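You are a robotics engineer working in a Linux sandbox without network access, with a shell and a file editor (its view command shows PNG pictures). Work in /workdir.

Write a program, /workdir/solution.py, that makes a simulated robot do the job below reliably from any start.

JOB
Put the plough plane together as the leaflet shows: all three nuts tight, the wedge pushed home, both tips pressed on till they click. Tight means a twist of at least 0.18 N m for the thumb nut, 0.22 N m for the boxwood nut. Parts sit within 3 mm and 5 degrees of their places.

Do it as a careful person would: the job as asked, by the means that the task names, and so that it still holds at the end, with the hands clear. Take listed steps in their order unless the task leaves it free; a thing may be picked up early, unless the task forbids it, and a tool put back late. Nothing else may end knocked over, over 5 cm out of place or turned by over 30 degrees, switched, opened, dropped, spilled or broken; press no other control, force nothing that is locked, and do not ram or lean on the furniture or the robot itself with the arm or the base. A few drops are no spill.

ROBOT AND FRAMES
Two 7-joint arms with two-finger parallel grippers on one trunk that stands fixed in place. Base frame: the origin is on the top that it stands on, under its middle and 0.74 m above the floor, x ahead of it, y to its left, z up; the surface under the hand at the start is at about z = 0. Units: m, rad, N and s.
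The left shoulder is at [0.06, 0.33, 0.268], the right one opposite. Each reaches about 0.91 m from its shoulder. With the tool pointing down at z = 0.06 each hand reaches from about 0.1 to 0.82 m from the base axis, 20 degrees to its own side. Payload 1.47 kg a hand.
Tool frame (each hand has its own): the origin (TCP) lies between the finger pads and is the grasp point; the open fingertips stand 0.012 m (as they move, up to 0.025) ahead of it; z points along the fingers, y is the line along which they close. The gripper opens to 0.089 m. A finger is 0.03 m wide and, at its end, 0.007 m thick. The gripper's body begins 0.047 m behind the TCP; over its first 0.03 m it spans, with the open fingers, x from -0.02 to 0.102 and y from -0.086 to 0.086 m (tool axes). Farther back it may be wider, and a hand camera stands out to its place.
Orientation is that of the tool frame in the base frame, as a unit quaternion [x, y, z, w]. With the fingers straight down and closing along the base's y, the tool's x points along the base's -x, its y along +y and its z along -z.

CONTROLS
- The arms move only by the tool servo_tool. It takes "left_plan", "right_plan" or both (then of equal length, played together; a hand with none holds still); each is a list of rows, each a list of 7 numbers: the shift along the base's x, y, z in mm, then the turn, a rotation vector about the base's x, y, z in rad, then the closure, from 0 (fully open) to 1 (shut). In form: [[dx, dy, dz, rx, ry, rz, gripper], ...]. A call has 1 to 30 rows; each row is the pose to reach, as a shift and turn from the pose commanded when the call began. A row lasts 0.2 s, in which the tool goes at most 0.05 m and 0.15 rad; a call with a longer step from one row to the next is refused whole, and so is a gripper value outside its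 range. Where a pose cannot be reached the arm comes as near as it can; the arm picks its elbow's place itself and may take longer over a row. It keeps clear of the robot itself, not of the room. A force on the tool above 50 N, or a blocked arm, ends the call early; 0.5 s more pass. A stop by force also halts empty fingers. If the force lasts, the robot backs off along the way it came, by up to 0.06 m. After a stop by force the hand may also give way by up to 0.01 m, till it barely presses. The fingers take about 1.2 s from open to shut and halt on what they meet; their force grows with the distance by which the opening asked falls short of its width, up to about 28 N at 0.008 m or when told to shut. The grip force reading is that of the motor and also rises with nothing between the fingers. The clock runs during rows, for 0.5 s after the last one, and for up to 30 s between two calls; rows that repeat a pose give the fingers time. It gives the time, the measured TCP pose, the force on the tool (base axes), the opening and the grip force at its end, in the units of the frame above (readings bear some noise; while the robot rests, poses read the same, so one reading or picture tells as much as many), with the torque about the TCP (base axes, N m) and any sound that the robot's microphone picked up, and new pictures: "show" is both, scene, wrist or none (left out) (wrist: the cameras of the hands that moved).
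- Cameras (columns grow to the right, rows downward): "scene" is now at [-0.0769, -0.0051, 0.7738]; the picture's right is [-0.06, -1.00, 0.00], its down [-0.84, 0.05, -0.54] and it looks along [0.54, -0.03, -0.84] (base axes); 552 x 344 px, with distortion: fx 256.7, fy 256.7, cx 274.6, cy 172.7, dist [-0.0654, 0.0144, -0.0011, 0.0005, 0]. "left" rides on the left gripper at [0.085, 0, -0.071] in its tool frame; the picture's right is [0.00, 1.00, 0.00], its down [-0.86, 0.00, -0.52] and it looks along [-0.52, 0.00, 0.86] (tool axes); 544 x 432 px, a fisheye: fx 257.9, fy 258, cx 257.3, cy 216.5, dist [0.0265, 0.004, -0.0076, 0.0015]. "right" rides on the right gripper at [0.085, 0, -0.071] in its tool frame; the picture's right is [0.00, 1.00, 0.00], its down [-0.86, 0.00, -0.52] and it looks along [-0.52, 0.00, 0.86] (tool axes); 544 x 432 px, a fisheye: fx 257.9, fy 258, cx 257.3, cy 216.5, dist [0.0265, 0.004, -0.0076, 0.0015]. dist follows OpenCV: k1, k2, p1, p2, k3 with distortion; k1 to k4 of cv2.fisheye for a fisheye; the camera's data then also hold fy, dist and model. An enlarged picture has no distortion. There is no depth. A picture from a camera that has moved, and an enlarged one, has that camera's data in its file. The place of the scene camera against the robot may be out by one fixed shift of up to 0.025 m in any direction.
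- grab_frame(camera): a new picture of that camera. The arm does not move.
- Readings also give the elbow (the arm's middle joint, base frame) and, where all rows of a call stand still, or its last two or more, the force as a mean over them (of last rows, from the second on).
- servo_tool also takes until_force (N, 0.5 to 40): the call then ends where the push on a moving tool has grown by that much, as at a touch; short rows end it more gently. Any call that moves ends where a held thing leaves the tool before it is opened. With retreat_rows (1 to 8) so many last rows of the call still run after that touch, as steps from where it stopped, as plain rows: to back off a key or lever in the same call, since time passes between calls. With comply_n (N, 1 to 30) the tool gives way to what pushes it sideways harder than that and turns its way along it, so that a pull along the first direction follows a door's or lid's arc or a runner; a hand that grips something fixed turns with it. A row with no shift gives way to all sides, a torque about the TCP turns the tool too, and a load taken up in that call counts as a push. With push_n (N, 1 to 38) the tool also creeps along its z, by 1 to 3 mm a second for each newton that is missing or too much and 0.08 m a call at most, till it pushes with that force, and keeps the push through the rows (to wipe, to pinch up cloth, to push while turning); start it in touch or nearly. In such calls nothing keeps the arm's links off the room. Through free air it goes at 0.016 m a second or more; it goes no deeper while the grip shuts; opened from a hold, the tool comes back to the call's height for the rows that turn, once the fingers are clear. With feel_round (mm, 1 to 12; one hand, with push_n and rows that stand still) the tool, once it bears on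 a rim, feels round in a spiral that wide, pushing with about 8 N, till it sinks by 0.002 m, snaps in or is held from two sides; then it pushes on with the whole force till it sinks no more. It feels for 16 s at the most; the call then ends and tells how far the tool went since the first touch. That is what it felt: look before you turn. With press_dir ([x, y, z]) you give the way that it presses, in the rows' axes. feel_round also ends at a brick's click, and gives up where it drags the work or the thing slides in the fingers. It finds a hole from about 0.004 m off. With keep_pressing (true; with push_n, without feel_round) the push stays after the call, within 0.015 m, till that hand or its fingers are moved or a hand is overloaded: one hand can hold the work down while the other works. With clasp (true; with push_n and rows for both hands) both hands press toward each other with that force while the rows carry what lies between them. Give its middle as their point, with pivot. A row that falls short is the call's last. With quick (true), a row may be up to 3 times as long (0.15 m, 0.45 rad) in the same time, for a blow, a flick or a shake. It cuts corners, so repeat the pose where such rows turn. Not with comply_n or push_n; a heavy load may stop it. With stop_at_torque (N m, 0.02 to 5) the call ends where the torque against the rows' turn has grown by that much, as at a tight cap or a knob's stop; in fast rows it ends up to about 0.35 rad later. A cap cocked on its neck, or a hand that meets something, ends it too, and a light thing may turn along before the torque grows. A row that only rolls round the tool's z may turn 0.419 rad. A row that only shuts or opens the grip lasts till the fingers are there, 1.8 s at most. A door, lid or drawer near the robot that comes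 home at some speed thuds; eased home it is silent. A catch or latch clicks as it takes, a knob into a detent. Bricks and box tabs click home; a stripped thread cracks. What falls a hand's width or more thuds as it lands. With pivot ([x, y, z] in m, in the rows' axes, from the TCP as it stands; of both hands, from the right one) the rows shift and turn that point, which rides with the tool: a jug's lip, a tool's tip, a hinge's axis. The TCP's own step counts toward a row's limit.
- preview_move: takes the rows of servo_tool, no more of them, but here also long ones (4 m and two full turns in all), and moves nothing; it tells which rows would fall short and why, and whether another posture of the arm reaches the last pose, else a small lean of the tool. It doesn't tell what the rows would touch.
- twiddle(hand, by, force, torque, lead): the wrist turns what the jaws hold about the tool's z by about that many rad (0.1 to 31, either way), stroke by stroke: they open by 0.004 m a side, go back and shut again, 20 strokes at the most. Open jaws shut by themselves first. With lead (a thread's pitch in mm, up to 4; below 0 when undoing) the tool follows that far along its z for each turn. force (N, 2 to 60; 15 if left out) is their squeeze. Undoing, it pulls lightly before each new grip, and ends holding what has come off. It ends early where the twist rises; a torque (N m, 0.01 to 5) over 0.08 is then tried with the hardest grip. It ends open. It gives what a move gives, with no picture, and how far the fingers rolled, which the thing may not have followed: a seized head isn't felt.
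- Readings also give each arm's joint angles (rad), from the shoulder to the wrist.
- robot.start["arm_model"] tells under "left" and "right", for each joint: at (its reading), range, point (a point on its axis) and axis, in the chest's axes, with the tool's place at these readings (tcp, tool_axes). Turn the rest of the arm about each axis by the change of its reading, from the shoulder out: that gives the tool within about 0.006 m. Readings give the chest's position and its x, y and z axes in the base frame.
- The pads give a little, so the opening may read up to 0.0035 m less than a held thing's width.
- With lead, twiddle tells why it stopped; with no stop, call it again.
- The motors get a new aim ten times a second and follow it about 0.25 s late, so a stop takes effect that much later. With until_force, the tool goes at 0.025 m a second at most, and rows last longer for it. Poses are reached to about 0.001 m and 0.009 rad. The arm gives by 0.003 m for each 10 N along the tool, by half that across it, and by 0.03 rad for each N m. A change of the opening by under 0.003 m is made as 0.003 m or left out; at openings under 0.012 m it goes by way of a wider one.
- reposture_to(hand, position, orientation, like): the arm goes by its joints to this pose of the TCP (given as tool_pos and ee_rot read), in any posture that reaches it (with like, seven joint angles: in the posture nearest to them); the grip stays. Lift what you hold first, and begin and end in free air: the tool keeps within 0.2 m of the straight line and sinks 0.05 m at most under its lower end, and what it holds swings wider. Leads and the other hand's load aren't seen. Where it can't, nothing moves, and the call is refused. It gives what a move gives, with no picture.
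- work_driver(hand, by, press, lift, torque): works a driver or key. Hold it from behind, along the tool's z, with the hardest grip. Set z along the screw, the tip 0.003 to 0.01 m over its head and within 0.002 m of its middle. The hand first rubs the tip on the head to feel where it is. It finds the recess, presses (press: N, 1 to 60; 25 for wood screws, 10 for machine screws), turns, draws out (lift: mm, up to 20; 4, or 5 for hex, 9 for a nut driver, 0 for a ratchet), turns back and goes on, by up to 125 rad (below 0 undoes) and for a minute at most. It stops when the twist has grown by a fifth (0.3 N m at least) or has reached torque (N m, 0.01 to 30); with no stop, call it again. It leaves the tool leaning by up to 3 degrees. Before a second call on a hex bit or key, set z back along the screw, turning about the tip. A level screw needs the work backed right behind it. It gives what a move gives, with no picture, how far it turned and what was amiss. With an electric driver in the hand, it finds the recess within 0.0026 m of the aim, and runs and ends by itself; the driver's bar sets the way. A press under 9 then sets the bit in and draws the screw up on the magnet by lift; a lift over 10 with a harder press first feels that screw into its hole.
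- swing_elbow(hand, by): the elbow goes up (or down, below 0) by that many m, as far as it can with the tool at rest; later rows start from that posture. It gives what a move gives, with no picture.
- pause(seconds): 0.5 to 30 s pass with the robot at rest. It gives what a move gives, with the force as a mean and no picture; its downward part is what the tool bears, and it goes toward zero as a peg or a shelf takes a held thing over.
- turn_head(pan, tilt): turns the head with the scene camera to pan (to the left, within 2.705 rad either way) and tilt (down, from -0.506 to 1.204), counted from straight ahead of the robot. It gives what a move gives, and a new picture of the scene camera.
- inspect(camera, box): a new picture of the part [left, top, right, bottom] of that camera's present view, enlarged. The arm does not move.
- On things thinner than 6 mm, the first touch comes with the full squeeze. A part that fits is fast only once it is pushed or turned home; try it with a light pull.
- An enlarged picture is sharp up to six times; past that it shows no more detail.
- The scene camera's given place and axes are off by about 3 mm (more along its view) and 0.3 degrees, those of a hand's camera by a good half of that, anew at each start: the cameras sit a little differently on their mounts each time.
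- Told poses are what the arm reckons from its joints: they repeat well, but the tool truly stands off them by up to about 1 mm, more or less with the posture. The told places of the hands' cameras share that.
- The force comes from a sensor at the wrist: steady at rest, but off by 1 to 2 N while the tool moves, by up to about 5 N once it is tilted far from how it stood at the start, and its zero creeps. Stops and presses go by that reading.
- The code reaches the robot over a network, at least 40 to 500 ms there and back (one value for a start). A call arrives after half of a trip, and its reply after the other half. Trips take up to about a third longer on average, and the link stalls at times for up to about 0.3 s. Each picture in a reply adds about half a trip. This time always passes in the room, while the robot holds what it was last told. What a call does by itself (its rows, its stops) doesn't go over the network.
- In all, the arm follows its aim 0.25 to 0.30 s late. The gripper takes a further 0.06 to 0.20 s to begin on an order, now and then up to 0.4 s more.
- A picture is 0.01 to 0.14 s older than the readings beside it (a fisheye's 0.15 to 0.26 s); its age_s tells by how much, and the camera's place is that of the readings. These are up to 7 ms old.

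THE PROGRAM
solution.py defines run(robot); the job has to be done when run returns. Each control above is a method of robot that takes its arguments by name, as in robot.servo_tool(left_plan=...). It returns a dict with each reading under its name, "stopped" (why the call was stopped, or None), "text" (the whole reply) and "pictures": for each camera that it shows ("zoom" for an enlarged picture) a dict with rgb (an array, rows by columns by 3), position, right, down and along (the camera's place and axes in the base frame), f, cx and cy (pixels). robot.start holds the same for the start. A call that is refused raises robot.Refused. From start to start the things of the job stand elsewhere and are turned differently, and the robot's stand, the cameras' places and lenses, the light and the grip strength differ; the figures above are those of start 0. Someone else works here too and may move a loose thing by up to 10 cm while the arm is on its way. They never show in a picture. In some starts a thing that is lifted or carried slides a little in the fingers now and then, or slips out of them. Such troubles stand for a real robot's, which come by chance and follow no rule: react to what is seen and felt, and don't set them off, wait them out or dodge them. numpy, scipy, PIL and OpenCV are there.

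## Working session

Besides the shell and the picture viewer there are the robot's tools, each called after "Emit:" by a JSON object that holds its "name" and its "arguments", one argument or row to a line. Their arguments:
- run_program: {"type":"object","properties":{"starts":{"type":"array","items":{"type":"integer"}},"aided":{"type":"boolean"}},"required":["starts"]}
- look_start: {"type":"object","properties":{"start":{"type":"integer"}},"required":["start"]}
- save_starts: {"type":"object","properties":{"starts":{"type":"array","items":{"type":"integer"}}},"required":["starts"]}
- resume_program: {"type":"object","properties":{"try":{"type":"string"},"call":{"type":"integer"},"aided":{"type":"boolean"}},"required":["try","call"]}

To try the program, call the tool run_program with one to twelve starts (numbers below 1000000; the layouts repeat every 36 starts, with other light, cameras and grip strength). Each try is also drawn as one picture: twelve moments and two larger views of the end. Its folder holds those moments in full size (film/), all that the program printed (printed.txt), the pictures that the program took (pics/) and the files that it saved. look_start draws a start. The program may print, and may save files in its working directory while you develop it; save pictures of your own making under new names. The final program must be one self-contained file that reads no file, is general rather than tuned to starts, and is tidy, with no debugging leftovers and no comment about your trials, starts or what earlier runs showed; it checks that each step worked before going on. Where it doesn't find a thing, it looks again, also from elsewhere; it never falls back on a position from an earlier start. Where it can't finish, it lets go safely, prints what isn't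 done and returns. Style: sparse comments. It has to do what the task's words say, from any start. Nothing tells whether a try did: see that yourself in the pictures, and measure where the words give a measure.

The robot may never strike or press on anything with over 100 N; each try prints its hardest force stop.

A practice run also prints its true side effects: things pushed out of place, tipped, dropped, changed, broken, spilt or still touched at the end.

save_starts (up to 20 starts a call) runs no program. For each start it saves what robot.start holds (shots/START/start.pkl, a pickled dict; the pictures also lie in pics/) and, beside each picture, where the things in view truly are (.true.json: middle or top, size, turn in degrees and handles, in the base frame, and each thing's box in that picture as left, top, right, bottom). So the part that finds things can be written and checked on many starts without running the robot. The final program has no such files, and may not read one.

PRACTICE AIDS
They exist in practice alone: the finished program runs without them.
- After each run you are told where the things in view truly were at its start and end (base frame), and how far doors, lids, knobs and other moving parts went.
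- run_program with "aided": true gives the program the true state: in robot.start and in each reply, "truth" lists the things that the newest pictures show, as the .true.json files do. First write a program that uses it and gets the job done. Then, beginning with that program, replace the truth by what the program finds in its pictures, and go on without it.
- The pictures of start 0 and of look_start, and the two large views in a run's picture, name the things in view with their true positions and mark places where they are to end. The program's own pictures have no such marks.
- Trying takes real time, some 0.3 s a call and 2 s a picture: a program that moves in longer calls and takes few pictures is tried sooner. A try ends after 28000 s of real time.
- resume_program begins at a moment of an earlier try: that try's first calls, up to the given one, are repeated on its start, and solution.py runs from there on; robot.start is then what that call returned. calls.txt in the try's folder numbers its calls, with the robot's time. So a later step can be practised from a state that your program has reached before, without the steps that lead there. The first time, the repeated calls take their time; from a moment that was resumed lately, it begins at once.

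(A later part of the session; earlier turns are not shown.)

```bash
cd /workdir && sed -n 290,472p dev/h_job.py
```

```text
class Thread:
    def __init__(self, run, pitch, snug, tight):
        self.run, self.pitch, self.snug, self.tight = run, pitch, snug, tight


THREADS = {THUMB: Thread(0.0062, 0.001, 0.08, 0.25), NUT: Thread(0.0102, 0.0018, 0.1, 0.3)}
SWEEPS = np.radians([300, 240, 210, 180, 120])
NUDGES = vec([0, 0], [1, 0], [-1, 0], [0, 1], [0, -1], [2, 0], [-2, 0], [3, 0], [-3, 0])
WEDGE_YAW = np.radians(-49.6)


class Job(Carrier):
    def __init__(self, robot):
        super().__init__(robot)
        slide, screw = (self.slide_on, self.tamp), (self.start_nut, self.tighten)

        def on_arms(kind, z, steps):
            return [Seat(kind, [x, 0, z], ARM_TOP - z, *steps) for x in (-ARM_X, ARM_X)]

        self.stock = Seat(STOCK, [0, -0.002, STOCK_SEAT], ARM_TOP - STOCK_SEAT, *slide)
        self.seats = [*on_arms(COLLAR, COLLAR_SEAT, slide), self.stock,
                      Seat(STOP, [0, -0.004, STOCK_TOP - 0.003], 0.013, *slide),
                      Seat(THUMB, [0, -0.004, STOCK_TOP + 0.0027], 0.0073, *screw),
                      *on_arms(WASHER, STOCK_TOP, slide), *on_arms(NUT, STOCK_TOP + 0.004, screw),
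                      Seat(WEDGE, [0.0259, -0.0221, STOCK_SEAT + 0.0095], 0.057, self.enter_wedge, self.drive_wedge, WEDGE_YAW, level(WEDGE_YAW)),
                      *on_arms(TIP, TIP_SEAT, (self.set_tip, self.press_tip))]

    # ------------------------------------------------------------ choosing

    def seatings(self, grasp, seat):
        """The tool's poses with the part on its seat, best first: each with its cost and the turn that a nut gets from there."""
        fence, h = self.room.fence, grasp.hand
        poses = [fence * seat.pose * flat([0, 0, 0], yaw) * grasp.tool for yaw in (ROUND if seat.kind.round else [0])]
        costs = rate(self.rig, h, [x.shifted(fence.m @ seat.way * 0.014) for x in poses], grasp.width + SLACK)
        out = [(cost, x, 0.0) for cost, x in zip(costs, poses)]
        if seat.kind in THREADS:
            bearing = heading(poses[0].p - self.rig.arms[h].shoulder)
            out = []
            for (i, x), sweep in ((a, b) for a in enumerate(poses) for b in SWEEPS):
                ends = heading(x.m[:, 0]) - vec(0, sweep)
                clear_of_shoe = seat.kind is not THUMB or np.abs(np.cos(ends - fence.yaw)).max() < 0.53
                if clear_of_shoe and abs(wrap(ends.mean() - bearing)) + sweep / 2 < 2.9:
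                    out.append((costs[i - int(sweep / 2 / ROUND[1])] + 0.1 * (SWEEPS[0] - sweep), x, sweep))
        return sorted((option for option in out if option[0] < np.inf), key=lambda option: option[0])

    def direct_grasps(self, part, seat):
        """Grasps from which the part can go straight to its seat, with their costs."""
        stances = STANCES[:1] if seat.kind in THREADS else [s for s in STANCES if abs(s[0]) <= 0.3]
        out, known = [], {}
        for cost, g in grasps(self.rig, part, part.kind.grips, stances)[:40]:
            key = g.hand, g.stance
            if key not in known:
                known[key] = min([option[0] for option in self.seatings(g, seat)], default=np.inf)
            out.append((cost + known[key] + 0.15 * (g.hand != self.hand), g))
        return [pair for pair in sorted(out, key=lambda pair: pair[0]) if pair[0] < 2.5]

    def shuffled(self, options, seat):
        """The grasps in the order of their costs, less strictly so after each failure."""
        return [g for _, g in sorted(options, key=lambda pair: pair[0] + 0.3 * seat.tries * self.chance.random())]

    def shelve(self, kind):
        """Put the carried part where it can well be taken for its seat."""
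        seat = next(s for s in self.seats if s.kind is kind and s.part is None)
        self.put_down(lambda part: min([cost for cost, _ in self.direct_grasps(part, seat)], default=9))

    def fetch(self, part, seat):
        """Move a part that lies awkwardly, or in the way, to a better spot."""
        kind = part.kind
        self.take(part, lambda: self.shuffled(grasps(self.rig, part, kind.grips + kind.rough, STANCES), seat))
        self.shelve(kind)

    def pick(self, seat):
        """Get a part for this seat into a hand, or at least nearer to that."""
        room, kind = self.room, seat.kind
        if not any(p.kind is kind and not p.fitted for p in room.parts):
            self.search(kind=kind)
        loose = [p for p in room.parts if not p.fitted]
        part = min((p for p in loose if p.kind is kind), key=lambda p: norm(p.pose.p - room.fence.p), default=None)
        if part is None:
            raise Hopeless(f"no {kind.name} is to be seen")
        others = sorted((p for p in loose if p is not part), key=lambda p: p.distance(part.corners).min())
        direct = self.direct_grasps(part, seat)
        log('== pick', kind.name, part.pose.p, [(round(c, 2), g.hand, g.stance[1:]) for c, g in direct[:2]])  #DBG
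        if others and others[0].kind is STOP and others[0].distance(part.corners).min() < 0.005:
            self.fetch(others[0], seat)
        elif direct and part.pose.tilt < 0.06:
            self.take(part, lambda: self.shuffled(self.direct_grasps(part, seat), seat))
        elif grasps(self.rig, part, kind.grips + kind.rough, STANCES) or not others:
            self.fetch(part, seat)
        else:
            self.fetch(others[0], seat)

    # ------------------------------------------------------------ measuring at the seat

    def locate(self, seat, view):
        """Update where the seat is, from the edges of what the part goes on."""
        room = self.room
        if seat.on_stock:
            shape, base, others = STOCK.shape, self.stock.pose, room.shapes(self.stock.part)
        elif seat.kind is STOCK:
            shape, base, others = FENCE, Pose(), room.shapes(FENCE)
        else:
            shape, base, others = POST_SHAPE, Pose(seat.pose.p * [1, 1, 0]), room.shapes(FENCE)
        guess = seat.place * seat.pose.inv() * base
        pose, support = fit([view], shape, guess, 0.0035, 0 if shape is POST_SHAPE else 0.012, others=others)
        log('target', (pose.p - guess.p) / MM, np.degrees(wrap(pose.yaw - guess.yaw)), support)  #DBG
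        self.drawn = shape, pose, others  #DBG
        _z = fit([view], shape, pose, 0.002, 0 if shape is POST_SHAPE else 0.005, rise=0.002, others=others); log('  z-free', (_z[0].p - pose.p) / MM, _z[1])  #DBG
        if support > 0.35:
            seat.place = pose * base.inv() * seat.pose
        if seat.kind is THUMB:
            pose, support = fit([view], STUD, seat.place, 0.0015, others=others)
            log('  stud', (pose.p - seat.place.p) / MM, support)  #DBG
            seat.place = pose if support > 0.55 else seat.place

    def measure_hold(self, view):
        """Update how the part sits in the fingers."""
        part, tool = self.carried, self.rig.pose(self.hand)
        kind, spin = part.kind, 0 if part.kind.round else 0.05
        expected, pose, support = tool * self.grasp.tool.inv(), None, 0.0
        for slid in (0, 0.003, 0.006, -0.003):
            found, merit = fit([view], kind.shape, expected.shifted(-UP * slid), 0.004, spin, rise=0.002)
            if pose is None or merit > support + 0.04:
                pose, support = found, merit
        free, better = fit([view], kind.shape, pose, 0.002, spin / 5, rise=0.003, rock=0.06)
        log('held', flat([0, 0, 0], -heading(tool.m[:, 0]))(pose.p - expected.p) / MM, np.degrees(wrap(pose.yaw - expected.yaw)), support,  #DBG
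            'free', flat([0, 0, 0], -heading(tool.m[:, 0]))(free.p - pose.p) / MM, np.degrees(tool.m.T @ rotvec(free.m @ pose.m.T)), better)  #DBG
        if better > support + 0.12:
            pose, support = free, better
        if support < 0.35:
            raise Failed(f"the {kind.name} has shifted in the fingers")
        part.pose, self.grasp.tool = pose, pose.inv() * tool

    def bring(self, seat):
        """Carry the part in front of its seat, and return the tool's pose for the seat as the camera finds it."""
        rig, room, h, part = self.rig, self.room, self.hand, self.carried
        way = room.fence.m @ seat.way
        options = self.seatings(self.grasp, seat)
        choice = self.go(h, [(x.shifted(way * (seat.depth + 0.024)), [x.turned(-UP * a) for a in np.linspace(0, sweep, 4)])
                             for _, x, sweep in options])
        seat.sweep = options[choice][2]
        part.pose = rig.pose(h) * self.grasp.tool.inv()
        if seat is self.seats[0]:
            pose, support = fit([rig.zoom(h, room.fence.p, 0.3)], FENCE, room.fence, 0.008, 0.02, others=room.shapes(FENCE))
            log('fence', (pose.p - room.fence.p) / MM, np.degrees(wrap(pose.yaw - room.fence.yaw)), support)  #DBG
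            room.fence = pose if support > 0.5 else room.fence
        seat.place = (self.stock.part.pose * self.stock.pose.inv() if seat.on_stock else room.fence) * seat.pose
        entry = seat.place.p + way * seat.depth
        view = rig.zoom(h, (entry + part.middle) / 2, min(0.24, 2 * part.kind.radius + 0.055))
        self.measure_hold(view)
        self.locate(seat, view)
        overlay(view, 'bring', [(part.kind.shape, part.pose), self.drawn])  #DBG
        return (flat(seat.place.p, part.pose.yaw) if part.kind.round else seat.place) * self.grasp.tool

    def gap(self, seat):
        """How far the part stands out from its seat."""
        rig, h, part = self.rig, self.hand, seat.part
        facing = heading(rig.pose(h).m[:, 0])
        for turn in (None, 0, 0.9, -0.9):
            if turn is not None:
                spot = (part.middle + (seat.kind is WEDGE) * 0.037 * part.pose.m[:, 0]) * [1, 1, 0] + UP * (ARM_TOP + 0.04)
                legs = rig.plan(h, Pose(spot, pointing(facing + turn)))
                if not legs:
                    continue
                rig.travel(h, Pose(spot, pointing(facing + turn)), legs=legs)
                rig.grip(h, 0.04)
            pose, support = self.sight(seat)
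            if support > 0.42:
                part.pose = pose
                return (pose.p - seat.place.p) @ (self.room.fence.m @ seat.way)
        self.room.parts.remove(part)
        seat.part = None
        raise Missing(part, "is not on its seat")

    def sight(self, seat):
        """The part's pose on its way in, by a picture from where the hand is, and the support for it."""
        rig, kind, part = self.rig, seat.kind, seat.part
        way = self.room.fence.m @ seat.way
        view = rig.zoom(self.hand, seat.place(kind.middle) + way * 0.012, min(0.26, 2 * kind.radius + 0.06))
        if kind is not TIP:
            self.locate(seat, view)
```

```bash
cd /workdir && cat dev/c_rig.py
```

```text
class Room:
    """What stands on and round the table."""

    def __init__(self):
        self.fence = self.rack = self.leaflet = None
        self.parts = []

    def shapes(self, *skip):
        fixed = [(FENCE, self.fence), (RACK, self.rack), (LEAFLET, self.leaflet), (MAST, Pose())]
        return [(shape, pose) for shape, pose in fixed if pose is not None and shape not in skip] + [
            (part.kind.shape, part.pose) for part in self.parts if part not in skip]

    def far_things(self, points):
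        """Distance to the head's mast, the walls and the leaflet."""
        mast = [drum_distance(points, np.zeros(3), .053, .05), drum_distance(points, np.zeros(3), .046, .09),
                box_distance(points, Pose(), [-.13, -.027, .08], [.076, .027, .105])]
        d = [np.min(mast, 0) + 0.006, rod_distance(points, [0, 0, .1], [-.17, 0, .75], .025), points[..., 0] + 0.28]
        if self.fence is not None:
            d.append(WALL - self.fence.inv()(points)[..., 1])
        if self.leaflet is not None:
            x, y, z = np.moveaxis(self.leaflet.inv()(points), -1, 0)
            slope = -y * np.cos(LEAFLET_LEAN) + z * np.sin(LEAFLET_LEAN)
            face = np.stack([np.abs(x) - .215, slope, z - .267], -1)
            d.append(norm(np.maximum(face, 0)) + np.minimum(face.max(-1), 0))
        return np.min(d, 0)

    def near_things(self, points, skip=None, table=True):
        """Distance to the table, the jig, the rack and the parts."""
        d = [points[..., 2] + (0 if table else 1)]
        if self.fence is not None:
            d += [box_distance(points, self.fence, low, high) for low, high in FENCE_BOXES]
            d += [drum_distance(points, self.fence([x, 0, 0]), .008, ARM_TOP) for x in (-ARM_X, ARM_X)]
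        if self.rack is not None:
            d += [box_distance(points, self.rack, low, high) for low, high in RACK_BOXES]
            d += [drum_distance(points, self.rack(peg.p * [1, 1, 0]), .0073, .023) for peg in PEGS]
        d += [part.distance(points) for part in self.parts if part is not skip and not part.held]
        return np.min(d, 0)


class Rig:
    """The robot, with moves that are checked against the room before they are made."""

    def __init__(self, robot):
        self.robot = robot
        self.state = dict(robot.start)
        chest = np.array(self.state["chest position"])
        self.arms = {h: Arm(self.state["arm_model"][h], chest, side) for h, side in zip(HANDS, (1, -1))}
        self.room = Room()
        self.aim = {h: self.reading(h) for h in HANDS}
        self.closure = {h: 0.0 for h in HANDS}
        self.load = {h: np.zeros((0, 4)) for h in HANDS}
        self.lens = {name: View(picture) for name, picture in self.state["pictures"].items()}
        self.lens_error = {name: np.zeros(3) for name in self.lens}
        self.least_width = {h: -1.0 for h in HANDS}
        self.clicked = False
        self.resting = {h: (arm.centres[:4], arm.radii[:4]) for h, arm in self.arms.items()}

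    def call(self, name, **arguments):
        try:
            reply = getattr(self.robot, name)(**arguments)
        except self.robot.Refused as refusal:
            raise Failed(f"{name} was refused: {refusal}")
        if "left_tool_pos" in reply:
            self.state = dict(reply)
        self.clicked |= "heard: snap" in reply["text"]
        debug_call(self, name, arguments, reply)  #DBG
        return reply

    def reading(self, h):
        return Pose(self.state[h + "_tool_pos"], Rotation.from_quat(self.state[h + "_ee_rot"]).as_matrix())

    def pose(self, h):
        """Where the tool was last sent, which is steadier than its reading."""
        return self.aim[h]

    def joints(self, h):
        return np.array(self.state[h + "_joint angles"])

    def width(self, h):
        return self.state[h + "_grip_width"]

    def force(self, h):
        return np.array(self.state[h + "_force"])

    def row(self, h, pose, width=None):
        if width is not None:
            self.closure[h] = float(np.clip(1 - width / OPEN, 0, 1))
        here = self.pose(h)
        return [*map(float, (pose.p - here.p) / MM), *map(float, rotvec(pose.m @ here.m.T)), self.closure[h]]

    def servo(self, h, rows, **options):
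        here = self.pose(h)
        reply = self.call("servo_tool", **{h + "_plan": rows}, **options)
        way, reading = [here] + [here.turned(row[3:6]).shifted(np.array(row[:3]) * MM) for row in rows], self.reading(h)
        self.aim[h] = reading if reply["stopped"] else way[-1]
        if "on the row" in str(reply["stopped"]):
            self.aim[h] = min((x for a, b in zip(way, way[1:]) for x in steps(a, b, 0.0002)), key=lambda x: norm(x.p - reading.p))
        off, angle = self.aim[h].gap(reading)
        if off > 0.015 or angle > 0.05:
            self.aim[h] = reading
        self.check_hold(h)
        return reply

    def check_hold(self, h):
        if self.width(h) < self.least_width[h]:
            raise Failed("the part slipped out of the fingers")

    def follow(self, h, poses, **options):
        while poses:
            here = self.pose(h)
            count = next((i for i, x in enumerate(poses[:30]) if here.gap(x)[1] > 2.8), 30)
            lead = steps(here, poses[0], 0.048, 0.145)
            batch, poses = (lead + poses[1:count])[:30], (lead + poses[1:count])[30:] + poses[count:]
            reply = self.servo(h, [self.row(h, x) for x in batch], **options)
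            if reply["stopped"]:
                break
        return reply

    def move(self, h, goal, step=0.04, rest=0, **options):
        return self.follow(h, steps(self.pose(h), goal, step) + [goal] * rest, **options)

    def shift(self, h, by, **options):
        return self.move(h, self.pose(h).shifted(by), **options)

    def grip(self, h, width):
        return self.servo(h, [self.row(h, self.pose(h), width)])

    def view(self, h, picture):
        """A hand camera's picture; its place also tells the tool's place better than the plain reading does."""
        view, tool = View(picture), self.reading(h)
        tool = self.aim[h] = tool.shifted(view.pose.p - tool(CAMERA.p))
        view.pose = view.pose.shifted(tool.m @ self.lens_error[h])
        view.blockers = [(hand_shape(self.width(h)), tool)]
        return view

    def zoom(self, camera, point, size):
        """An enlarged picture that takes in `size` round a point."""
        lens = self.lens[camera]
        lens.pose = self.pose(camera) * CAMERA if camera in HANDS else lens.told.shifted(self.lens_error[camera])
        frame = vec(*lens.rgb.shape[1::-1])
        half = np.minimum(size / 2 / lens.pixel(point), frame / 2)
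        middle = np.clip(lens.project(point), half, frame - half)
        picture = self.call("inspect", camera=camera, box=[int(x) for x in (*(middle - half), *(middle + half))])["pictures"]["zoom"]
        debug_picture(self, camera, picture)  #DBG
        if camera in HANDS:
            return self.view(camera, picture)
        view = View(picture)
        view.pose = view.pose.shifted(self.lens_error[camera])
        return view

    def turn_head(self, pan, tilt):
        self.lens["scene"] = View(self.call("turn_head", pan=pan, tilt=tilt)["pictures"]["scene"])

    def balls(self, hands=HANDS):
        """The arms and the sockets behind their feet, as far as they may hide something."""
        sockets = [[*self.arms[h].shoulder[:2] - [0.08, 0], 0.05, 0.07] for h in HANDS]
        return np.vstack([sockets, *(np.c_[self.body(h)] for h in hands)])

    def hand_points(self, h, p, m, width=None, laden=True):
        balls = hand_balls(self.width(h) if width is None else width)
        balls = np.vstack([balls, self.load[h]]) if laden else balls
        return np.einsum("nab,kb->nka", m, balls[:, :3]) + p[:, None], balls[:, 3]

    def body(self, h):
        here = self.pose(h)
        points, radii = self.hand_points(h, here.p[None], here.m[None])
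        return np.vstack([self.arms[h].balls(self.joints(h))[0], points[0]]), np.r_[self.arms[h].radii, radii]

    def clearance(self, h, q, width=None, other=True):
        """Least room to spare for each posture, leaving out the small things that the fingers work among.

        The other arm counts as it stands or, without `other`, as it will when it is parked.
        """
        arm = self.arms[h]
        links = arm.balls(q)
        hand, radii = self.hand_points(h, *arm.forward(q), width)
        points, radii = np.concatenate([links[:, 4:], hand], 1), np.r_[arm.radii[4:], radii]
        room = [(self.room.far_things(points) - radii).min(1),
                (self.room.near_things(links[:, 7:]) - arm.radii[7:]).min(1)]
        outer = 12
        own = norm(points[:, outer:, None] - links[:, None, :7]) - radii[outer:, None] - arm.radii[:7]
        room.append(own.min((1, 2)))
        centres, sizes = self.body(opposite(h)) if other else self.resting[opposite(h)]
        big = sizes > 0.007
        room.append((norm(points[:, :, None] - centres[big]) - radii[:, None] - sizes[big]).min((1, 2)) - 0.01)
        return np.min(room, 0)

    def way_clearance(self, h, p, m):
        points, radii = self.hand_points(h, p, m)
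        return (self.room.near_things(points) - radii).min()

    def hand_clearance(self, h, p, m, width, skip=None):
        """Room to spare between the bare hand and what stands on the table."""
        points, radii = self.hand_points(h, p, m, width, False)
        return (self.room.near_things(points, skip, False) - radii).min(1)

    def trace(self, h, q, poses):
        """The postures that the servo would pass through, or None if it would fall short."""
        arm, out = self.arms[h], []
        for x in poses:
            new, miss = arm.solve(q, x.p, x.m[None], steps=5)
            if miss[0] > 1e-3 or not arm.within(new)[0] or np.abs(new - q).max() > 0.6:
                return None
            q = new
            out.append(new[0])
        return np.array(out)

    def safe(self, h, q, margin=0.012):
        if q is None:
            return False
        now = self.clearance(h, self.joints(h))[0]
        return self.clearance(h, q).min() >= min(margin, now - 0.006)

    def raised(self, h, pose, height):
        """The pose lifted until hand and load are this high, and stepped aside where it is cramped there."""
        points, radii = self.hand_points(h, pose.p[None], pose.m[None])
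        lift = max(0.0, height - (points[0, :, 2] - radii).min())
        for asides in ([np.zeros(3)], [level(a) * d for d in (.02, .05, .1) for a in ROUND[::3]]):
            options = [pose.shifted(UP * lift + aside) for aside in asides]
            q, sound = self.arms[h].postures(options)
            cost = np.where(sound, norm(np.array(asides)) + 6 * np.maximum(0, 0.028 - self.clearance(h, q)), 9)
            if cost.min() == 0:
                break
        return options[int(np.argmin(cost))]

    def climb(self, h, low, high):
        """Steps between a pose among the things and one above them, or None if they would brush something."""
        first = low.shifted(UP * np.clip(high.p[2] - low.p[2], 0, 0.012))
        if norm((high.p - low.p)[:2]) < 1e-6:
            return steps(low, high)
        path = steps(first, high, 0.008)
        if self.way_clearance(h, np.array([x.p for x in path]), np.array([x.m for x in path])) > 0.001:
            return steps(low, first) + steps(first, high, 0.03)

    def plan(self, h, goal, then=()):
        """Legs that lead clear of everything to the goal, in a posture that also allows the poses in `then`."""
        arm, here, q0 = self.arms[h], self.pose(h), self.joints(h)
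        sequel = [x for a, b in zip([goal, *then], then) for x in steps(a, b, 0.03, 0.3)]
        if here.gap(goal)[0] < 0.09 and here.gap(goal)[1] < 0.5 and norm((goal.p - here.p)[:2]) < 0.015:
            path = steps(here, goal)
            if self.safe(h, self.trace(h, q0, path + sequel)):
                return [("servo", path)]
        starts, ends = {}, {}
        for height in (.05, .14, .22, .3):
            start, end = self.raised(h, here, height), self.raised(h, goal, height)
            rise, fall = self.climb(h, here, start), self.climb(h, goal, end)
            first = rise and self.trace(h, q0, rise)
            if rise and self.safe(h, first):
                starts[height] = start, rise, first[-1]
            if fall:
                ends[height] = end, fall[-2::-1] + [goal]
        pairs = sorted(((a, b) for a in starts for b in ends), key=lambda pair: sum(pair) + 0.1 * abs(pair[0] - pair[1]))
        for by_joints in (False, True):
            for a, b in pairs:
                (start, rise, q), (end, fall) = starts[a], ends[b]
                for swivel in (0.0, 0.45, -0.45, 0.9) if by_joints else (0.0,):
                    q1, sound = arm.postures([end], swivel)
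                    if not sound[0]:
                        continue
                    sweep = np.linspace(q, q1[0], 60)
                    p, m = arm.forward(sweep)
                    t = np.linspace(0, 1, len(p))[:, None]
                    line = start.p + t * (end.p - start.p)
                    if by_joints:
                        if (self.way_clearance(h, p, m) > 0.04 and norm(p - line).max() < 0.19 and self.safe(h, sweep, 0.015)
                                and self.safe(h, self.trace(h, q1, fall + sequel))):
                            return [("servo", rise), ("joints", end, q1[0]), ("servo", fall)]
                        continue
                    for track in (line, p + (1 - t) * (start.p - p[0])):
                        track[:, 2] = np.maximum(track[:, 2], line[:, 2])
                        if self.way_clearance(h, track, m) < 0.012:
                            continue
                        path = rise + thinned([Pose(*x) for x in zip(track, m)]) + fall
                        trace = self.trace(h, q0, path + sequel)
                        if self.safe(h, trace) and abs(trace[len(path) - 1, 2]) < 0.9:
                            return [("servo", path)]
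        return None

    def travel(self, h, goal, then=(), legs=None):
        for attempt in range(3):
            legs = legs if legs and not attempt else self.plan(h, goal, then)
            if legs is None:
                raise Failed(f"the {h} arm has no clear way")
            for kind, *leg in legs:
                if kind == "joints":
                    reply = self.call("reposture_to", hand=h, position=leg[0].p.tolist(), like=leg[1].tolist(),
                                      orientation=Rotation.from_matrix(leg[0].m).as_quat().tolist())
                    self.aim[h] = self.reading(h)
                    self.check_hold(h)
                elif len(legs) == 1 or self.pose(h).gap(leg[0][-1])[0] > 0.003:
                    reply = self.follow(h, leg[0])
                else:
                    continue
                if reply["stopped"]:
                    break
            off, angle = self.reading(h).gap(goal)
            if off < 0.004 and angle < 0.03:
                return
        raise Failed(f"the {h} hand did not arrive")


def opposite(h):
    return HANDS[h == "left"]


def steps(a, b, step=0.045, turn=0.135):
    off, angle = a.gap(b)
    n = int(np.ceil(max(off / step, angle / turn, 1e-6)))
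    return [a.toward(b, i / n) for i in range(1, n + 1)]


def thinned(poses):
    """The same path in even steps that each fit one row."""
    cost = np.cumsum([0] + [max(np.array(a.gap(b)) / (0.044, 0.132)) + 1e-9 for a, b in zip(poses, poses[1:])])
    marks = np.interp(np.linspace(0, cost[-1], int(cost[-1]) + 2)[1:], cost, np.arange(len(poses)))
    return [poses[min(int(t), len(poses) - 2)].toward(poses[min(int(t), len(poses) - 2) + 1], t - min(int(t), len(poses) - 2))
            for t in marks]
```

```bash
cd /workdir && cat dev/e_parts.py dev/f_find.py
```

```text
# ---------------------------------------------------------------- the parts, measured in mm

WALL = 0.456
LEAFLET_LEAN = 0.6
ARM_X = 0.060
ARM_TOP = 0.113
COLLAR_SEAT = 0.038
STOCK_SEAT = COLLAR_SEAT + 0.012
STOCK_TOP = STOCK_SEAT + 0.030
TIP_SEAT = 0.105
FENCE_BOXES = [([-.123, -.037, 0], [.123, .077, .020]), ([-.1, -.016, 0], [.1, .059, .038])]
RACK_BOXES = [([-.03, -.03, 0], [.14, .03, .008]), ([.105, -.026, 0], [.115, .026, .017])]
PEGS = [Pose([x, 0, 0.017]) for x in (0, 0.055)]
POST = [(7.95, 38), (7.95, 79.5), (7.6, 80), (7.6, 100), (7.95, 101.1), (5.95, 105.1), (4.45, 105.1), (4.45, 113), (0, 113)]


def fence_shape():
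    s = Shape().box(-122.4, 122.4, -36.1, 76.4, 0, 19.3).box(-100, 100, 13.8, 58.2, 19.3, 27.7)
    s.box(-100, 100, 40.3, 58.2, 27.7, 32.3, foot=False)
    for x in (-60, 60):
        s.box(x - 15.8, x + 15.8, -15.6, 15.8, 19.3, 38).lathe(POST, x, faint=(2, 3), n=20)
    return s.done()


def rack_shape():
    s = Shape().box(-30, 140, -30, 30, 0, 8).box(105, 115, -26, 26, 8, 17)
    for x in (0, 55):
        s.lathe([(7.25, 8), (7.25, 23), (0, 23)], x, n=20)
    return s.done()


def leaflet_shape():
    s, top = Shape(), 265
    corners = [(-210, 0, 0), (210, 0, 0), (210, top * np.tan(LEAFLET_LEAN), top), (-210, top * np.tan(LEAFLET_LEAN), top)]
    s.face(*corners)
    return s.mark(corners, [0, -np.cos(LEAFLET_LEAN), np.sin(LEAFLET_LEAN)]).done()


def stock_shape():
    s = Shape().box(-7.5, 7.5, -22, 22, 0, 27)
    s.prism([(-100, 22), (-100, -11), (-89, -22), (-7.5, -22), (-7.5, 22)], 0, 30)
    s.prism([(7.5, 22), (7.5, -22), (89, -22), (100, -11), (100, 22)], 0, 30)
    s.box(-98, -18, 22, 36, 13.5, 16.5).box(2, 98, 22, 36, 13.5, 16.5)
    s.bore(-60, 2, 30, 8.4).bore(60, 2, 30, 8.4).lathe([(3, 27), (3, 39.2), (2.2, 40), (0, 40)], 0, -2, n=16)
    s.mark([(18, -22, 9), (40, -22, 9), (40, -22, 21), (18, -22, 21)], [0, -1, 0])
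    return s.prism([(40, -22), (49.5, -32), (51.5, -30), (44, -22)], 10, 20).done()


def wedge_shape():
    head = [(36.8 + 10.3 * np.cos(a), 10.3 * np.sin(a)) for a in np.radians(np.arange(-150, 151, 30))]
    return Shape().prism([(-47, -4.68), (20.6, -9.1), (20.6, -6.2), *head, (20.6, 6.2), (20.6, 9.1), (-47, 4.68)], 0, 11).done()


def hand_shape(width):
    s, half, tip = Shape(), width / 2 / MM, finger_reach(width) / MM
    for side in (1, -1):
        for x, y0, y1, z0, z1 in ((15.3, -0.3, 7.3, tip - 38, tip + .3), (9.5, 7, 14, tip - 38, tip - 13), (17, 3, 32, -60, tip - 37)):
            s.box(-x, x, *sorted([side * (half + y0), side * (half + y1)]), z0, z1)
    return s.box(-31, 31, -50, 50, -100, -47).done()


def fingertip_shape(width):
    """The lines along which the hand's own camera sees the fingertips end."""
    s, half, tip = Shape().box(0, 1, 0, 1, -90, -89), width / 2 / MM, finger_reach(width) / MM
    s.edges = []
    for side in (1, -1):
        for ends in (((-12, 0, -.3), (12, 0, -.3)), ((-15, 0, 3), (-15, 0, 28)), ((15, 2.5, .3), (15, 6, .3)), ((15, 7.1, 1.5), (15, 7.1, 10))):
            s.edge(*[(x + 0.7, side * (half + y), tip - z - 2.2) for x, y, z in ends], [1, 0, -1], [1, 0, -1])
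    return s.done()


def ring(profile, faint=()):
    return Shape().lathe(profile + profile[:1] * (profile[0][0] > 0), faint=faint).done()


class Kind:
    """A kind of part: its shape, its bulk as boxes or a drum, and its grips.

    A grip is the point between the pads, the way the camera then faces (None: any), the width and the
    height of the fingertips, all in the part's own frame.
    """

    def __init__(self, name, colour, shape, grips, boxes=(), rough=()):
        self.name, self.shape, self.colour = name, shape, colour
        self.grips, self.rough = ([(vec(x, y, 0) * MM, yaw, width * MM, low * MM) for x, y, yaw, width, low in rows]
                                  for rows in (grips, rough))
        self.boxes = [(vec(*box[::2]) * MM, vec(*box[1::2]) * MM) for box in boxes]
        self.corners = corners = np.unique(shape.faces.reshape(-1, 3), axis=0)
        self.round = not boxes
        self.height = corners[:, 2].max()
        self.middle = (corners.min(0) + corners.max(0)) / 2
        self.radius = norm((corners - self.middle)[:, :2]).max()

    def distance(self, pose, points):
        if self.round:
            local = pose.inv()(points) - self.middle
            d = np.stack([norm(local[..., :2]) - self.radius, np.abs(local[..., 2]) - self.height / 2], -1)
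            return norm(np.maximum(d, 0)) + np.minimum(d.max(-1), 0)
        return np.min([box_distance(points, pose, low, high) for low, high in self.boxes], 0)

    def balls(self):
        if self.round:
            return np.array([[*self.middle, self.radius]])
        out = []
        for low, high in self.boxes:
            size = np.sort(high - low)[1]
            spots = [np.linspace(a + min(size, b - a) / 2, b - min(size, b - a) / 2, int(np.ceil((b - a) / size - 1e-6)))
                     for a, b in zip(low, high)]
            out += [[*p, size / 2] for p in grid(*spots)]
        return np.array(out)


QUARTER = np.pi / 2
COLLAR = Kind("spacer collar", "red", ring([(8.3, 0), (18.6, 0), (18.6, 11.3), (18.0, 12), (8.3, 12)]), [(0, 0, None, 37.2, 4.5)])
STOCK = Kind("stock", "red", stock_shape(), [(0, 0, 0, 44, 19), (0, 0, np.pi, 44, 19)],
             [(-100, 100, -22, 22, 0, 30), (-98, 98, 22, 36, 13, 17), (38, 52, -32, -22, 10, 20), (-3, 3, -5, 1, 30, 40)],
             [(0, -2, None, 6, 31.5)])
STOP = Kind("depth stop", "brass", Shape().box(-6.8, 6.8, -17.7, 26, 0, 5.7).box(-21.7, 21.7, 26, 30.6, 0, 18).bore(0, 0, 5.7, 3.75).done(),
            [(0, 28.3, -QUARTER, 43.4, 5.5), (0, 28.3, 0, 4.6, 8), (0, 28.3, np.pi, 4.6, 8), (0, 28.3, QUARTER, 43.4, 5.5)],
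            [(-7, 7, -18, 26, 0, 6), (-22, 22, 26, 31, 0, 18)])
THUMB = Kind("thumb nut", "brass", ring([(3.3, 0), (7, 0), (7, 5), (12.95, 5), (12.95, 15), (3.3, 15)]), [(0, 0, None, 25.8, 6)])
WASHER = Kind("brass washer", "brass", ring([(8.5, 0), (17.85, 0), (17.85, 4), (8.5, 4)]), [(0, 0, None, 35.6, -3)])
NUT = Kind("boxwood nut", "yellow", ring([(8.26, 0), (19.6, 0), (19.6, 2.5), (18.8, 4), (19.8, 10), (18.5, 14), (12, 16), (8.26, 16)], (4, 6)),
           [(0, 0, None, 39.4, 3)])
WEDGE = Kind("wedge", "dark", wedge_shape(), [(28, 0, np.pi, 20.6, 1.5), (28, 0, 0, 20.6, 1.5)], [(-47, -10, -7, 7, 0, 11), (-10, 47, -10, 10, 0, 11)],
             [(x, 0, side + skew, width + 36 * abs(skew), 1.5) for skew in (0, .45, -.45) for x, width in ((0, 16), (-30, 12)) for side in (0, np.pi)])
TIP = Kind("arm tip", "white", ring([(0, 0), (7.64, 0), (7.64, 10.65), (5.92, 14.7), (0, 16.8)], (2,)), [(0, 0, None, 15.4, 3)])
FENCE, RACK, LEAFLET = fence_shape(), rack_shape(), leaflet_shape()
POST_SHAPE = Shape().lathe(POST, faint=(2, 3)).done()
STUD = Shape().lathe([(3, 0), (3, 6.5), (2.2, 7.3), (0, 7.3)], n=16).done()
MAST = Shape().lathe([(53, 0), (53, 46), (0, 46)], n=12).box(-125, 75, -26, 26, 81, 104).done()


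class Part:
    def __init__(self, kind, pose):
        self.kind, self.pose = kind, pose
        self.held = self.fitted = False

    def distance(self, points):
        return self.kind.distance(self.pose, points)

    @property
    def middle(self):
        return self.pose(self.kind.middle)

    @property
    def corners(self):
        return self.pose(self.kind.corners)


# ---------------------------------------------------------------- finding things

class Chart:
    """What the pictures from one place show, laid out on the table's plane."""

    def __init__(self, views, middle, half, cell, things=(), balls=()):
        self.views, self.eye, self.cell = views, views[0].pose.p, cell
        n = int(np.ceil(half / cell / 2))
        self.size = 4 * n
        self.corner = middle[:2] - 2 * n * cell
        axis = (4 * np.arange(n) + 1.5) * cell
        ground = grid(self.corner[0] + axis, self.corner[1] + axis, [0]).reshape(n, n, 3)
        image, best = np.zeros((self.size, self.size, 3), np.float32), np.zeros((self.size, self.size), np.float32)
        for view in views:
            uv = view.project(ground)
            frame = vec(*view.rgb.shape[1::-1])
            inner = np.minimum(uv, frame - 1 - uv).min(-1) * view.inside(uv)
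            blur = 0.4 * cell / view.pixel(middle)
            rgb = cv2.GaussianBlur(view.rgb, (0, 0), blur) if blur > 0.5 else view.rgb
            uv, inner = (cv2.resize(x.astype(np.float32), best.shape) for x in (uv, inner))
            inner[cv2.erode(inner, np.ones((7, 7))) <= 0] = 0
            image[inner > best] = np.log(cv2.remap(rgb, uv, None, cv2.INTER_LINEAR)[inner > best] + 8.0)
            best = np.maximum(best, inner)
        self.open = (best > 0) & ~self.cover([*things, *views[0].blockers], balls)
        self.edges = self.directions(image) * (cv2.erode(best, np.ones((7, 7))) > 0)
        r, g, b = np.moveaxis(image - self.background(image), -1, 0)
        light = (r + g + b) / 3
        tints = {"red": r - g > 0.16, "yellow": (g - b > 0.13) & (r - g < 0.22),
                 "white": (light > 0.22) & (g - b < 0.16), "dark": (light < -0.28) & (r - g < 0.14)}
        tints["brass"] = tints["yellow"] | tints["white"]
        self.tint = {name: mask & self.open for name, mask in tints.items()}

    def background(self, image):
        size = (max(8, int(self.size * self.cell / 0.006)),) * 2
        small, seen = (cv2.resize(x, size, interpolation=cv2.INTER_AREA) for x in (image, self.open.astype(np.float32)))
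        seen = seen > 0.99
        ground = usual = np.median(small[seen], 0) if seen.any() else np.zeros(3)
        for limit in (0.5, 0.25, 0.15):
            d = small - ground
            weight = (seen & (np.abs(d.mean(2)) < limit) & (np.ptp(d, axis=2) < 0.2)).astype(np.float32)[..., None]
            total, share = (ndimage.gaussian_filter(x, (5, 5, 0)) for x in (small * weight, weight))
            ground = (total + 0.002 * usual) / (share + 0.002)
        return cv2.resize(ground.astype(np.float32), self.open.shape)

    @staticmethod
    def directions(image):
        """For eight directions, how clearly an edge runs that way near each cell."""
        gx, gy = (cv2.Sobel(cv2.GaussianBlur(image, (0, 0), 0.7), cv2.CV_32F, dy, 1 - dy) / 8 for dy in (0, 1))
        xx, yy, xy = (gx * gx).sum(2), (gy * gy).sum(2), (gx * gy).sum(2)
        strength, normal = np.sqrt(xx + yy), 0.5 * np.arctan2(2 * xy, xx - yy)
        strength = np.maximum(strength - 0.02, 0) / (strength + 0.05)
        return np.array([cv2.GaussianBlur(cv2.dilate(strength * np.maximum(0, -np.cos(2 * (normal - a))) ** 2, np.ones((2, 2))), (0, 0), 0.8)
                         for a in np.arange(8, dtype=np.float32) * np.float32(np.pi / 8)])

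    def cells(self, points):
        """Where the sight lines through these points meet the table."""
        stretch = self.eye[2] / np.maximum(self.eye[2] - points[..., 2:], 0.03 * self.eye[2])
        return (self.eye[:2] + (points[..., :2] - self.eye[:2]) * stretch - self.corner) / self.cell

    def cover(self, things, balls=()):
        mask = np.zeros((self.size, self.size), np.uint8)
        patches = [face for shape, pose in things for face in pose(shape.faces)]
        for ball in balls:
            across = Rotation.align_vectors([ball[:3] - self.eye], [UP])[0].apply([level(a) for a in ROUND[::2]])
            patches += [ball[:3] + 1.1 * ball[3] * across] * bool(norm(ball[:3] - self.eye) > 2 * ball[3])
        for patch in patches:
            if patch[:, 2].min() < self.eye[2]:
                cv2.fillConvexPoly(mask, np.rint(self.cells(patch)[:, ::-1]).astype(np.int32), 1)
        return mask > 0

    def spots(self, mask, grow):
        near = cv2.dilate(mask.astype(np.uint8), np.ones((2 * int(grow / self.cell) + 1,) * 2))
        found = np.argwhere(near[::2, ::2]) * 2 * self.cell + self.corner
        return np.c_[found, np.zeros(len(found))]

    def scan(self, shape, rests, spots, count, apart):
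        """The most promising poses of a shape that lies in one of these ways at one of these spots."""
        if not len(spots):
            return []
        best, which = np.zeros(len(spots)), np.zeros(len(spots), int)
        groups = np.unique(np.floor(spots[:, :2] / (0.3 * self.eye[2])) @ [1000, 1], return_inverse=True)[1]
        for group in range(groups.max() + 1):
            chosen = np.flatnonzero(groups == group)
            centre = spots[chosen].mean(0)
            offsets = ((spots[chosen] - centre)[:, :2] / self.cell).astype(np.float32)
            for i, rest in enumerate(rests):
                pose = rest.shifted(centre)
                points, along = shape.samples(pose.inv()(self.eye), 4 * self.cell)
                every = len(points) // 100 + 1
                points, along = pose(points[::every]), along[::every] @ pose.m.T
                at = self.cells(points)
                way = self.cells(points + 1e-4 * along) - at
                layer = np.rint(np.arctan2(way[:, 1], way[:, 0]) * 8 / np.pi).astype(int) % 8
                stretch = (self.eye[2] / (self.eye[2] - points[:, 2:])).astype(np.float32)
                at = np.clip((at + 0.5).astype(np.float32) + offsets[:, None] * stretch, 0, self.size - 1).astype(np.int32)
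                seen = self.open[at[..., 0], at[..., 1]]
                score = (self.edges[layer, at[..., 0], at[..., 1]] * seen).sum(1) / np.maximum(seen.sum(1), 0.7 * len(points))
                better = chosen[score > best[chosen]]
                which[better], best[better] = i, score[score > best[chosen]]
        out = []
        while len(out) < count and best.max() > 0.12:
            i = np.argmax(best)
            out.append(rests[which[i]].shifted(spots[i]))
            self.scores = getattr(self, 'scores', []) + [best[i]]  #DBG
            best[norm(spots - spots[i]) < apart] = 0
        return out

    def facing(self, point, radius):
        """The pictures that are needed to take in this place."""
        room = [np.minimum(uv, vec(*v.rgb.shape[1::-1]) - uv).min() * v.pixel(point) for v in self.views for uv in [v.project(point)]]
        order = np.argsort(room)[::-1]
        return [self.views[i] for i in (order[:1] if max(room) > radius else order[:3]) if room[i] > -radius]


def turns(count, middle=(0, 0, 0)):
    return [flat([0, 0, 0], a) * Pose(-np.array(middle) * [1, 1, 0]) for a in np.arange(count) * 2 * np.pi / count]


def fixture(chart, shape, rests, spots, things=(), rise=0.0):
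    """The best pose of a large fixed thing, and its support."""
    size = norm(np.ptp(shape.faces.reshape(-1, 3), axis=0)) / 2
    return best_of(fit(chart.facing(pose.p, size), shape, pose, 3 * chart.cell, 3 * chart.cell / size, rise, others=things)
                   for pose in chart.scan(shape, rests, spots, 3, 0.02))


def propped(kind):
    """The ways in which a part may lie with one side, or all of it, on something else."""
    out = []
    for rest in turns(24, kind.middle):
        out += [rest.shifted(UP * z) for z in (0.008, 0.016)]
        for tilted in (rest.turned(level(a) * tilt, np.zeros(3)) for a in ROUND[::3] for tilt in (0.25, 0.48)):
            out.append(tilted.shifted(-UP * tilted(kind.corners)[:, 2].min()))
    return out


def candidates(chart, room, kind, count, loose=False):
    """Poses at which a part of this kind may lie, each with its merit."""
    spots = chart.spots(cv2.erode(chart.tint[kind.colour].astype(np.uint8), np.ones((2, 2))), 0.012)
    spots = spots[room.far_things(spots) > 0.005]
    if not loose:
        spots = spots[room.near_things(spots + 0.003 * UP, table=False) > 0.004]
    rests = propped(kind) if loose else turns(1 if kind.round else int(2.5 * kind.radius / chart.cell), kind.middle)
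    out = []
    for pose in chart.scan(kind.shape, rests, spots, count, 0.004 if loose else 0.012):
        views = chart.facing(pose(kind.middle), kind.radius)
        pose, support = fit(views, kind.shape, pose, 3 * chart.cell, 0 if kind.round else 3 * chart.cell / kind.radius,
                            0.004 * loose, 0.15 * loose, room.shapes())
        patch = chart.cover([(kind.shape, pose)])
        seen = (patch & chart.open).sum() / max(1, patch.sum())
        if room.near_things(pose(kind.corners)).min() > -0.005:
            out.append(((support - 0.08 * loose) * min(1.0, 0.4 + seen), kind, pose, chart))
    return out


def detect(views, middle, half, wanted, room, balls=()):
    """Add to the room the parts, at most so many of each kind, that these pictures show."""
    charts, pool, found = {}, [], []
    things = room.shapes(RACK)
    for kind, count in wanted.items():
        cell = 0.0025 if kind is STOCK else 0.0012
        if cell not in charts:
            charts[cell] = Chart(views, middle, half, cell, things, balls)
        pool += candidates(charts[cell], room, kind, 2 * count + 4)
    for late in (False, True):
        if late and STOP in wanted:
            pool += candidates(charts[0.0012], room, STOP, 4, True)
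        for merit, kind, pose, chart in sorted(pool, key=lambda c: -c[0] - 3 * c[1].radius):
            if merit < (0.5 if late else 0.62 if kind is not STOP else 9) or sum(p.kind is kind for p in found) >= wanted[kind]:
                continue
            patch = chart.cover([(kind.shape, pose)])
            share = chart.tint[kind.colour][patch].sum() / max((patch & chart.open).sum(), 0.5 * patch.sum(), 1)
            note('cand', kind.name, pose.p, round(merit, 2), round(share, 2))  #DBG
            if share > 0.35:
                found.append(Part(kind, pose))
                found[-1].support = merit  #DBG
                for other in charts.values():
                    taken = cv2.dilate(other.cover([(kind.shape, pose)]).astype(np.uint8), np.ones((3, 3))) > 0
                    other.tint = {name: mask & ~taken for name, mask in other.tint.items()}
    room.parts += found
    return found
```

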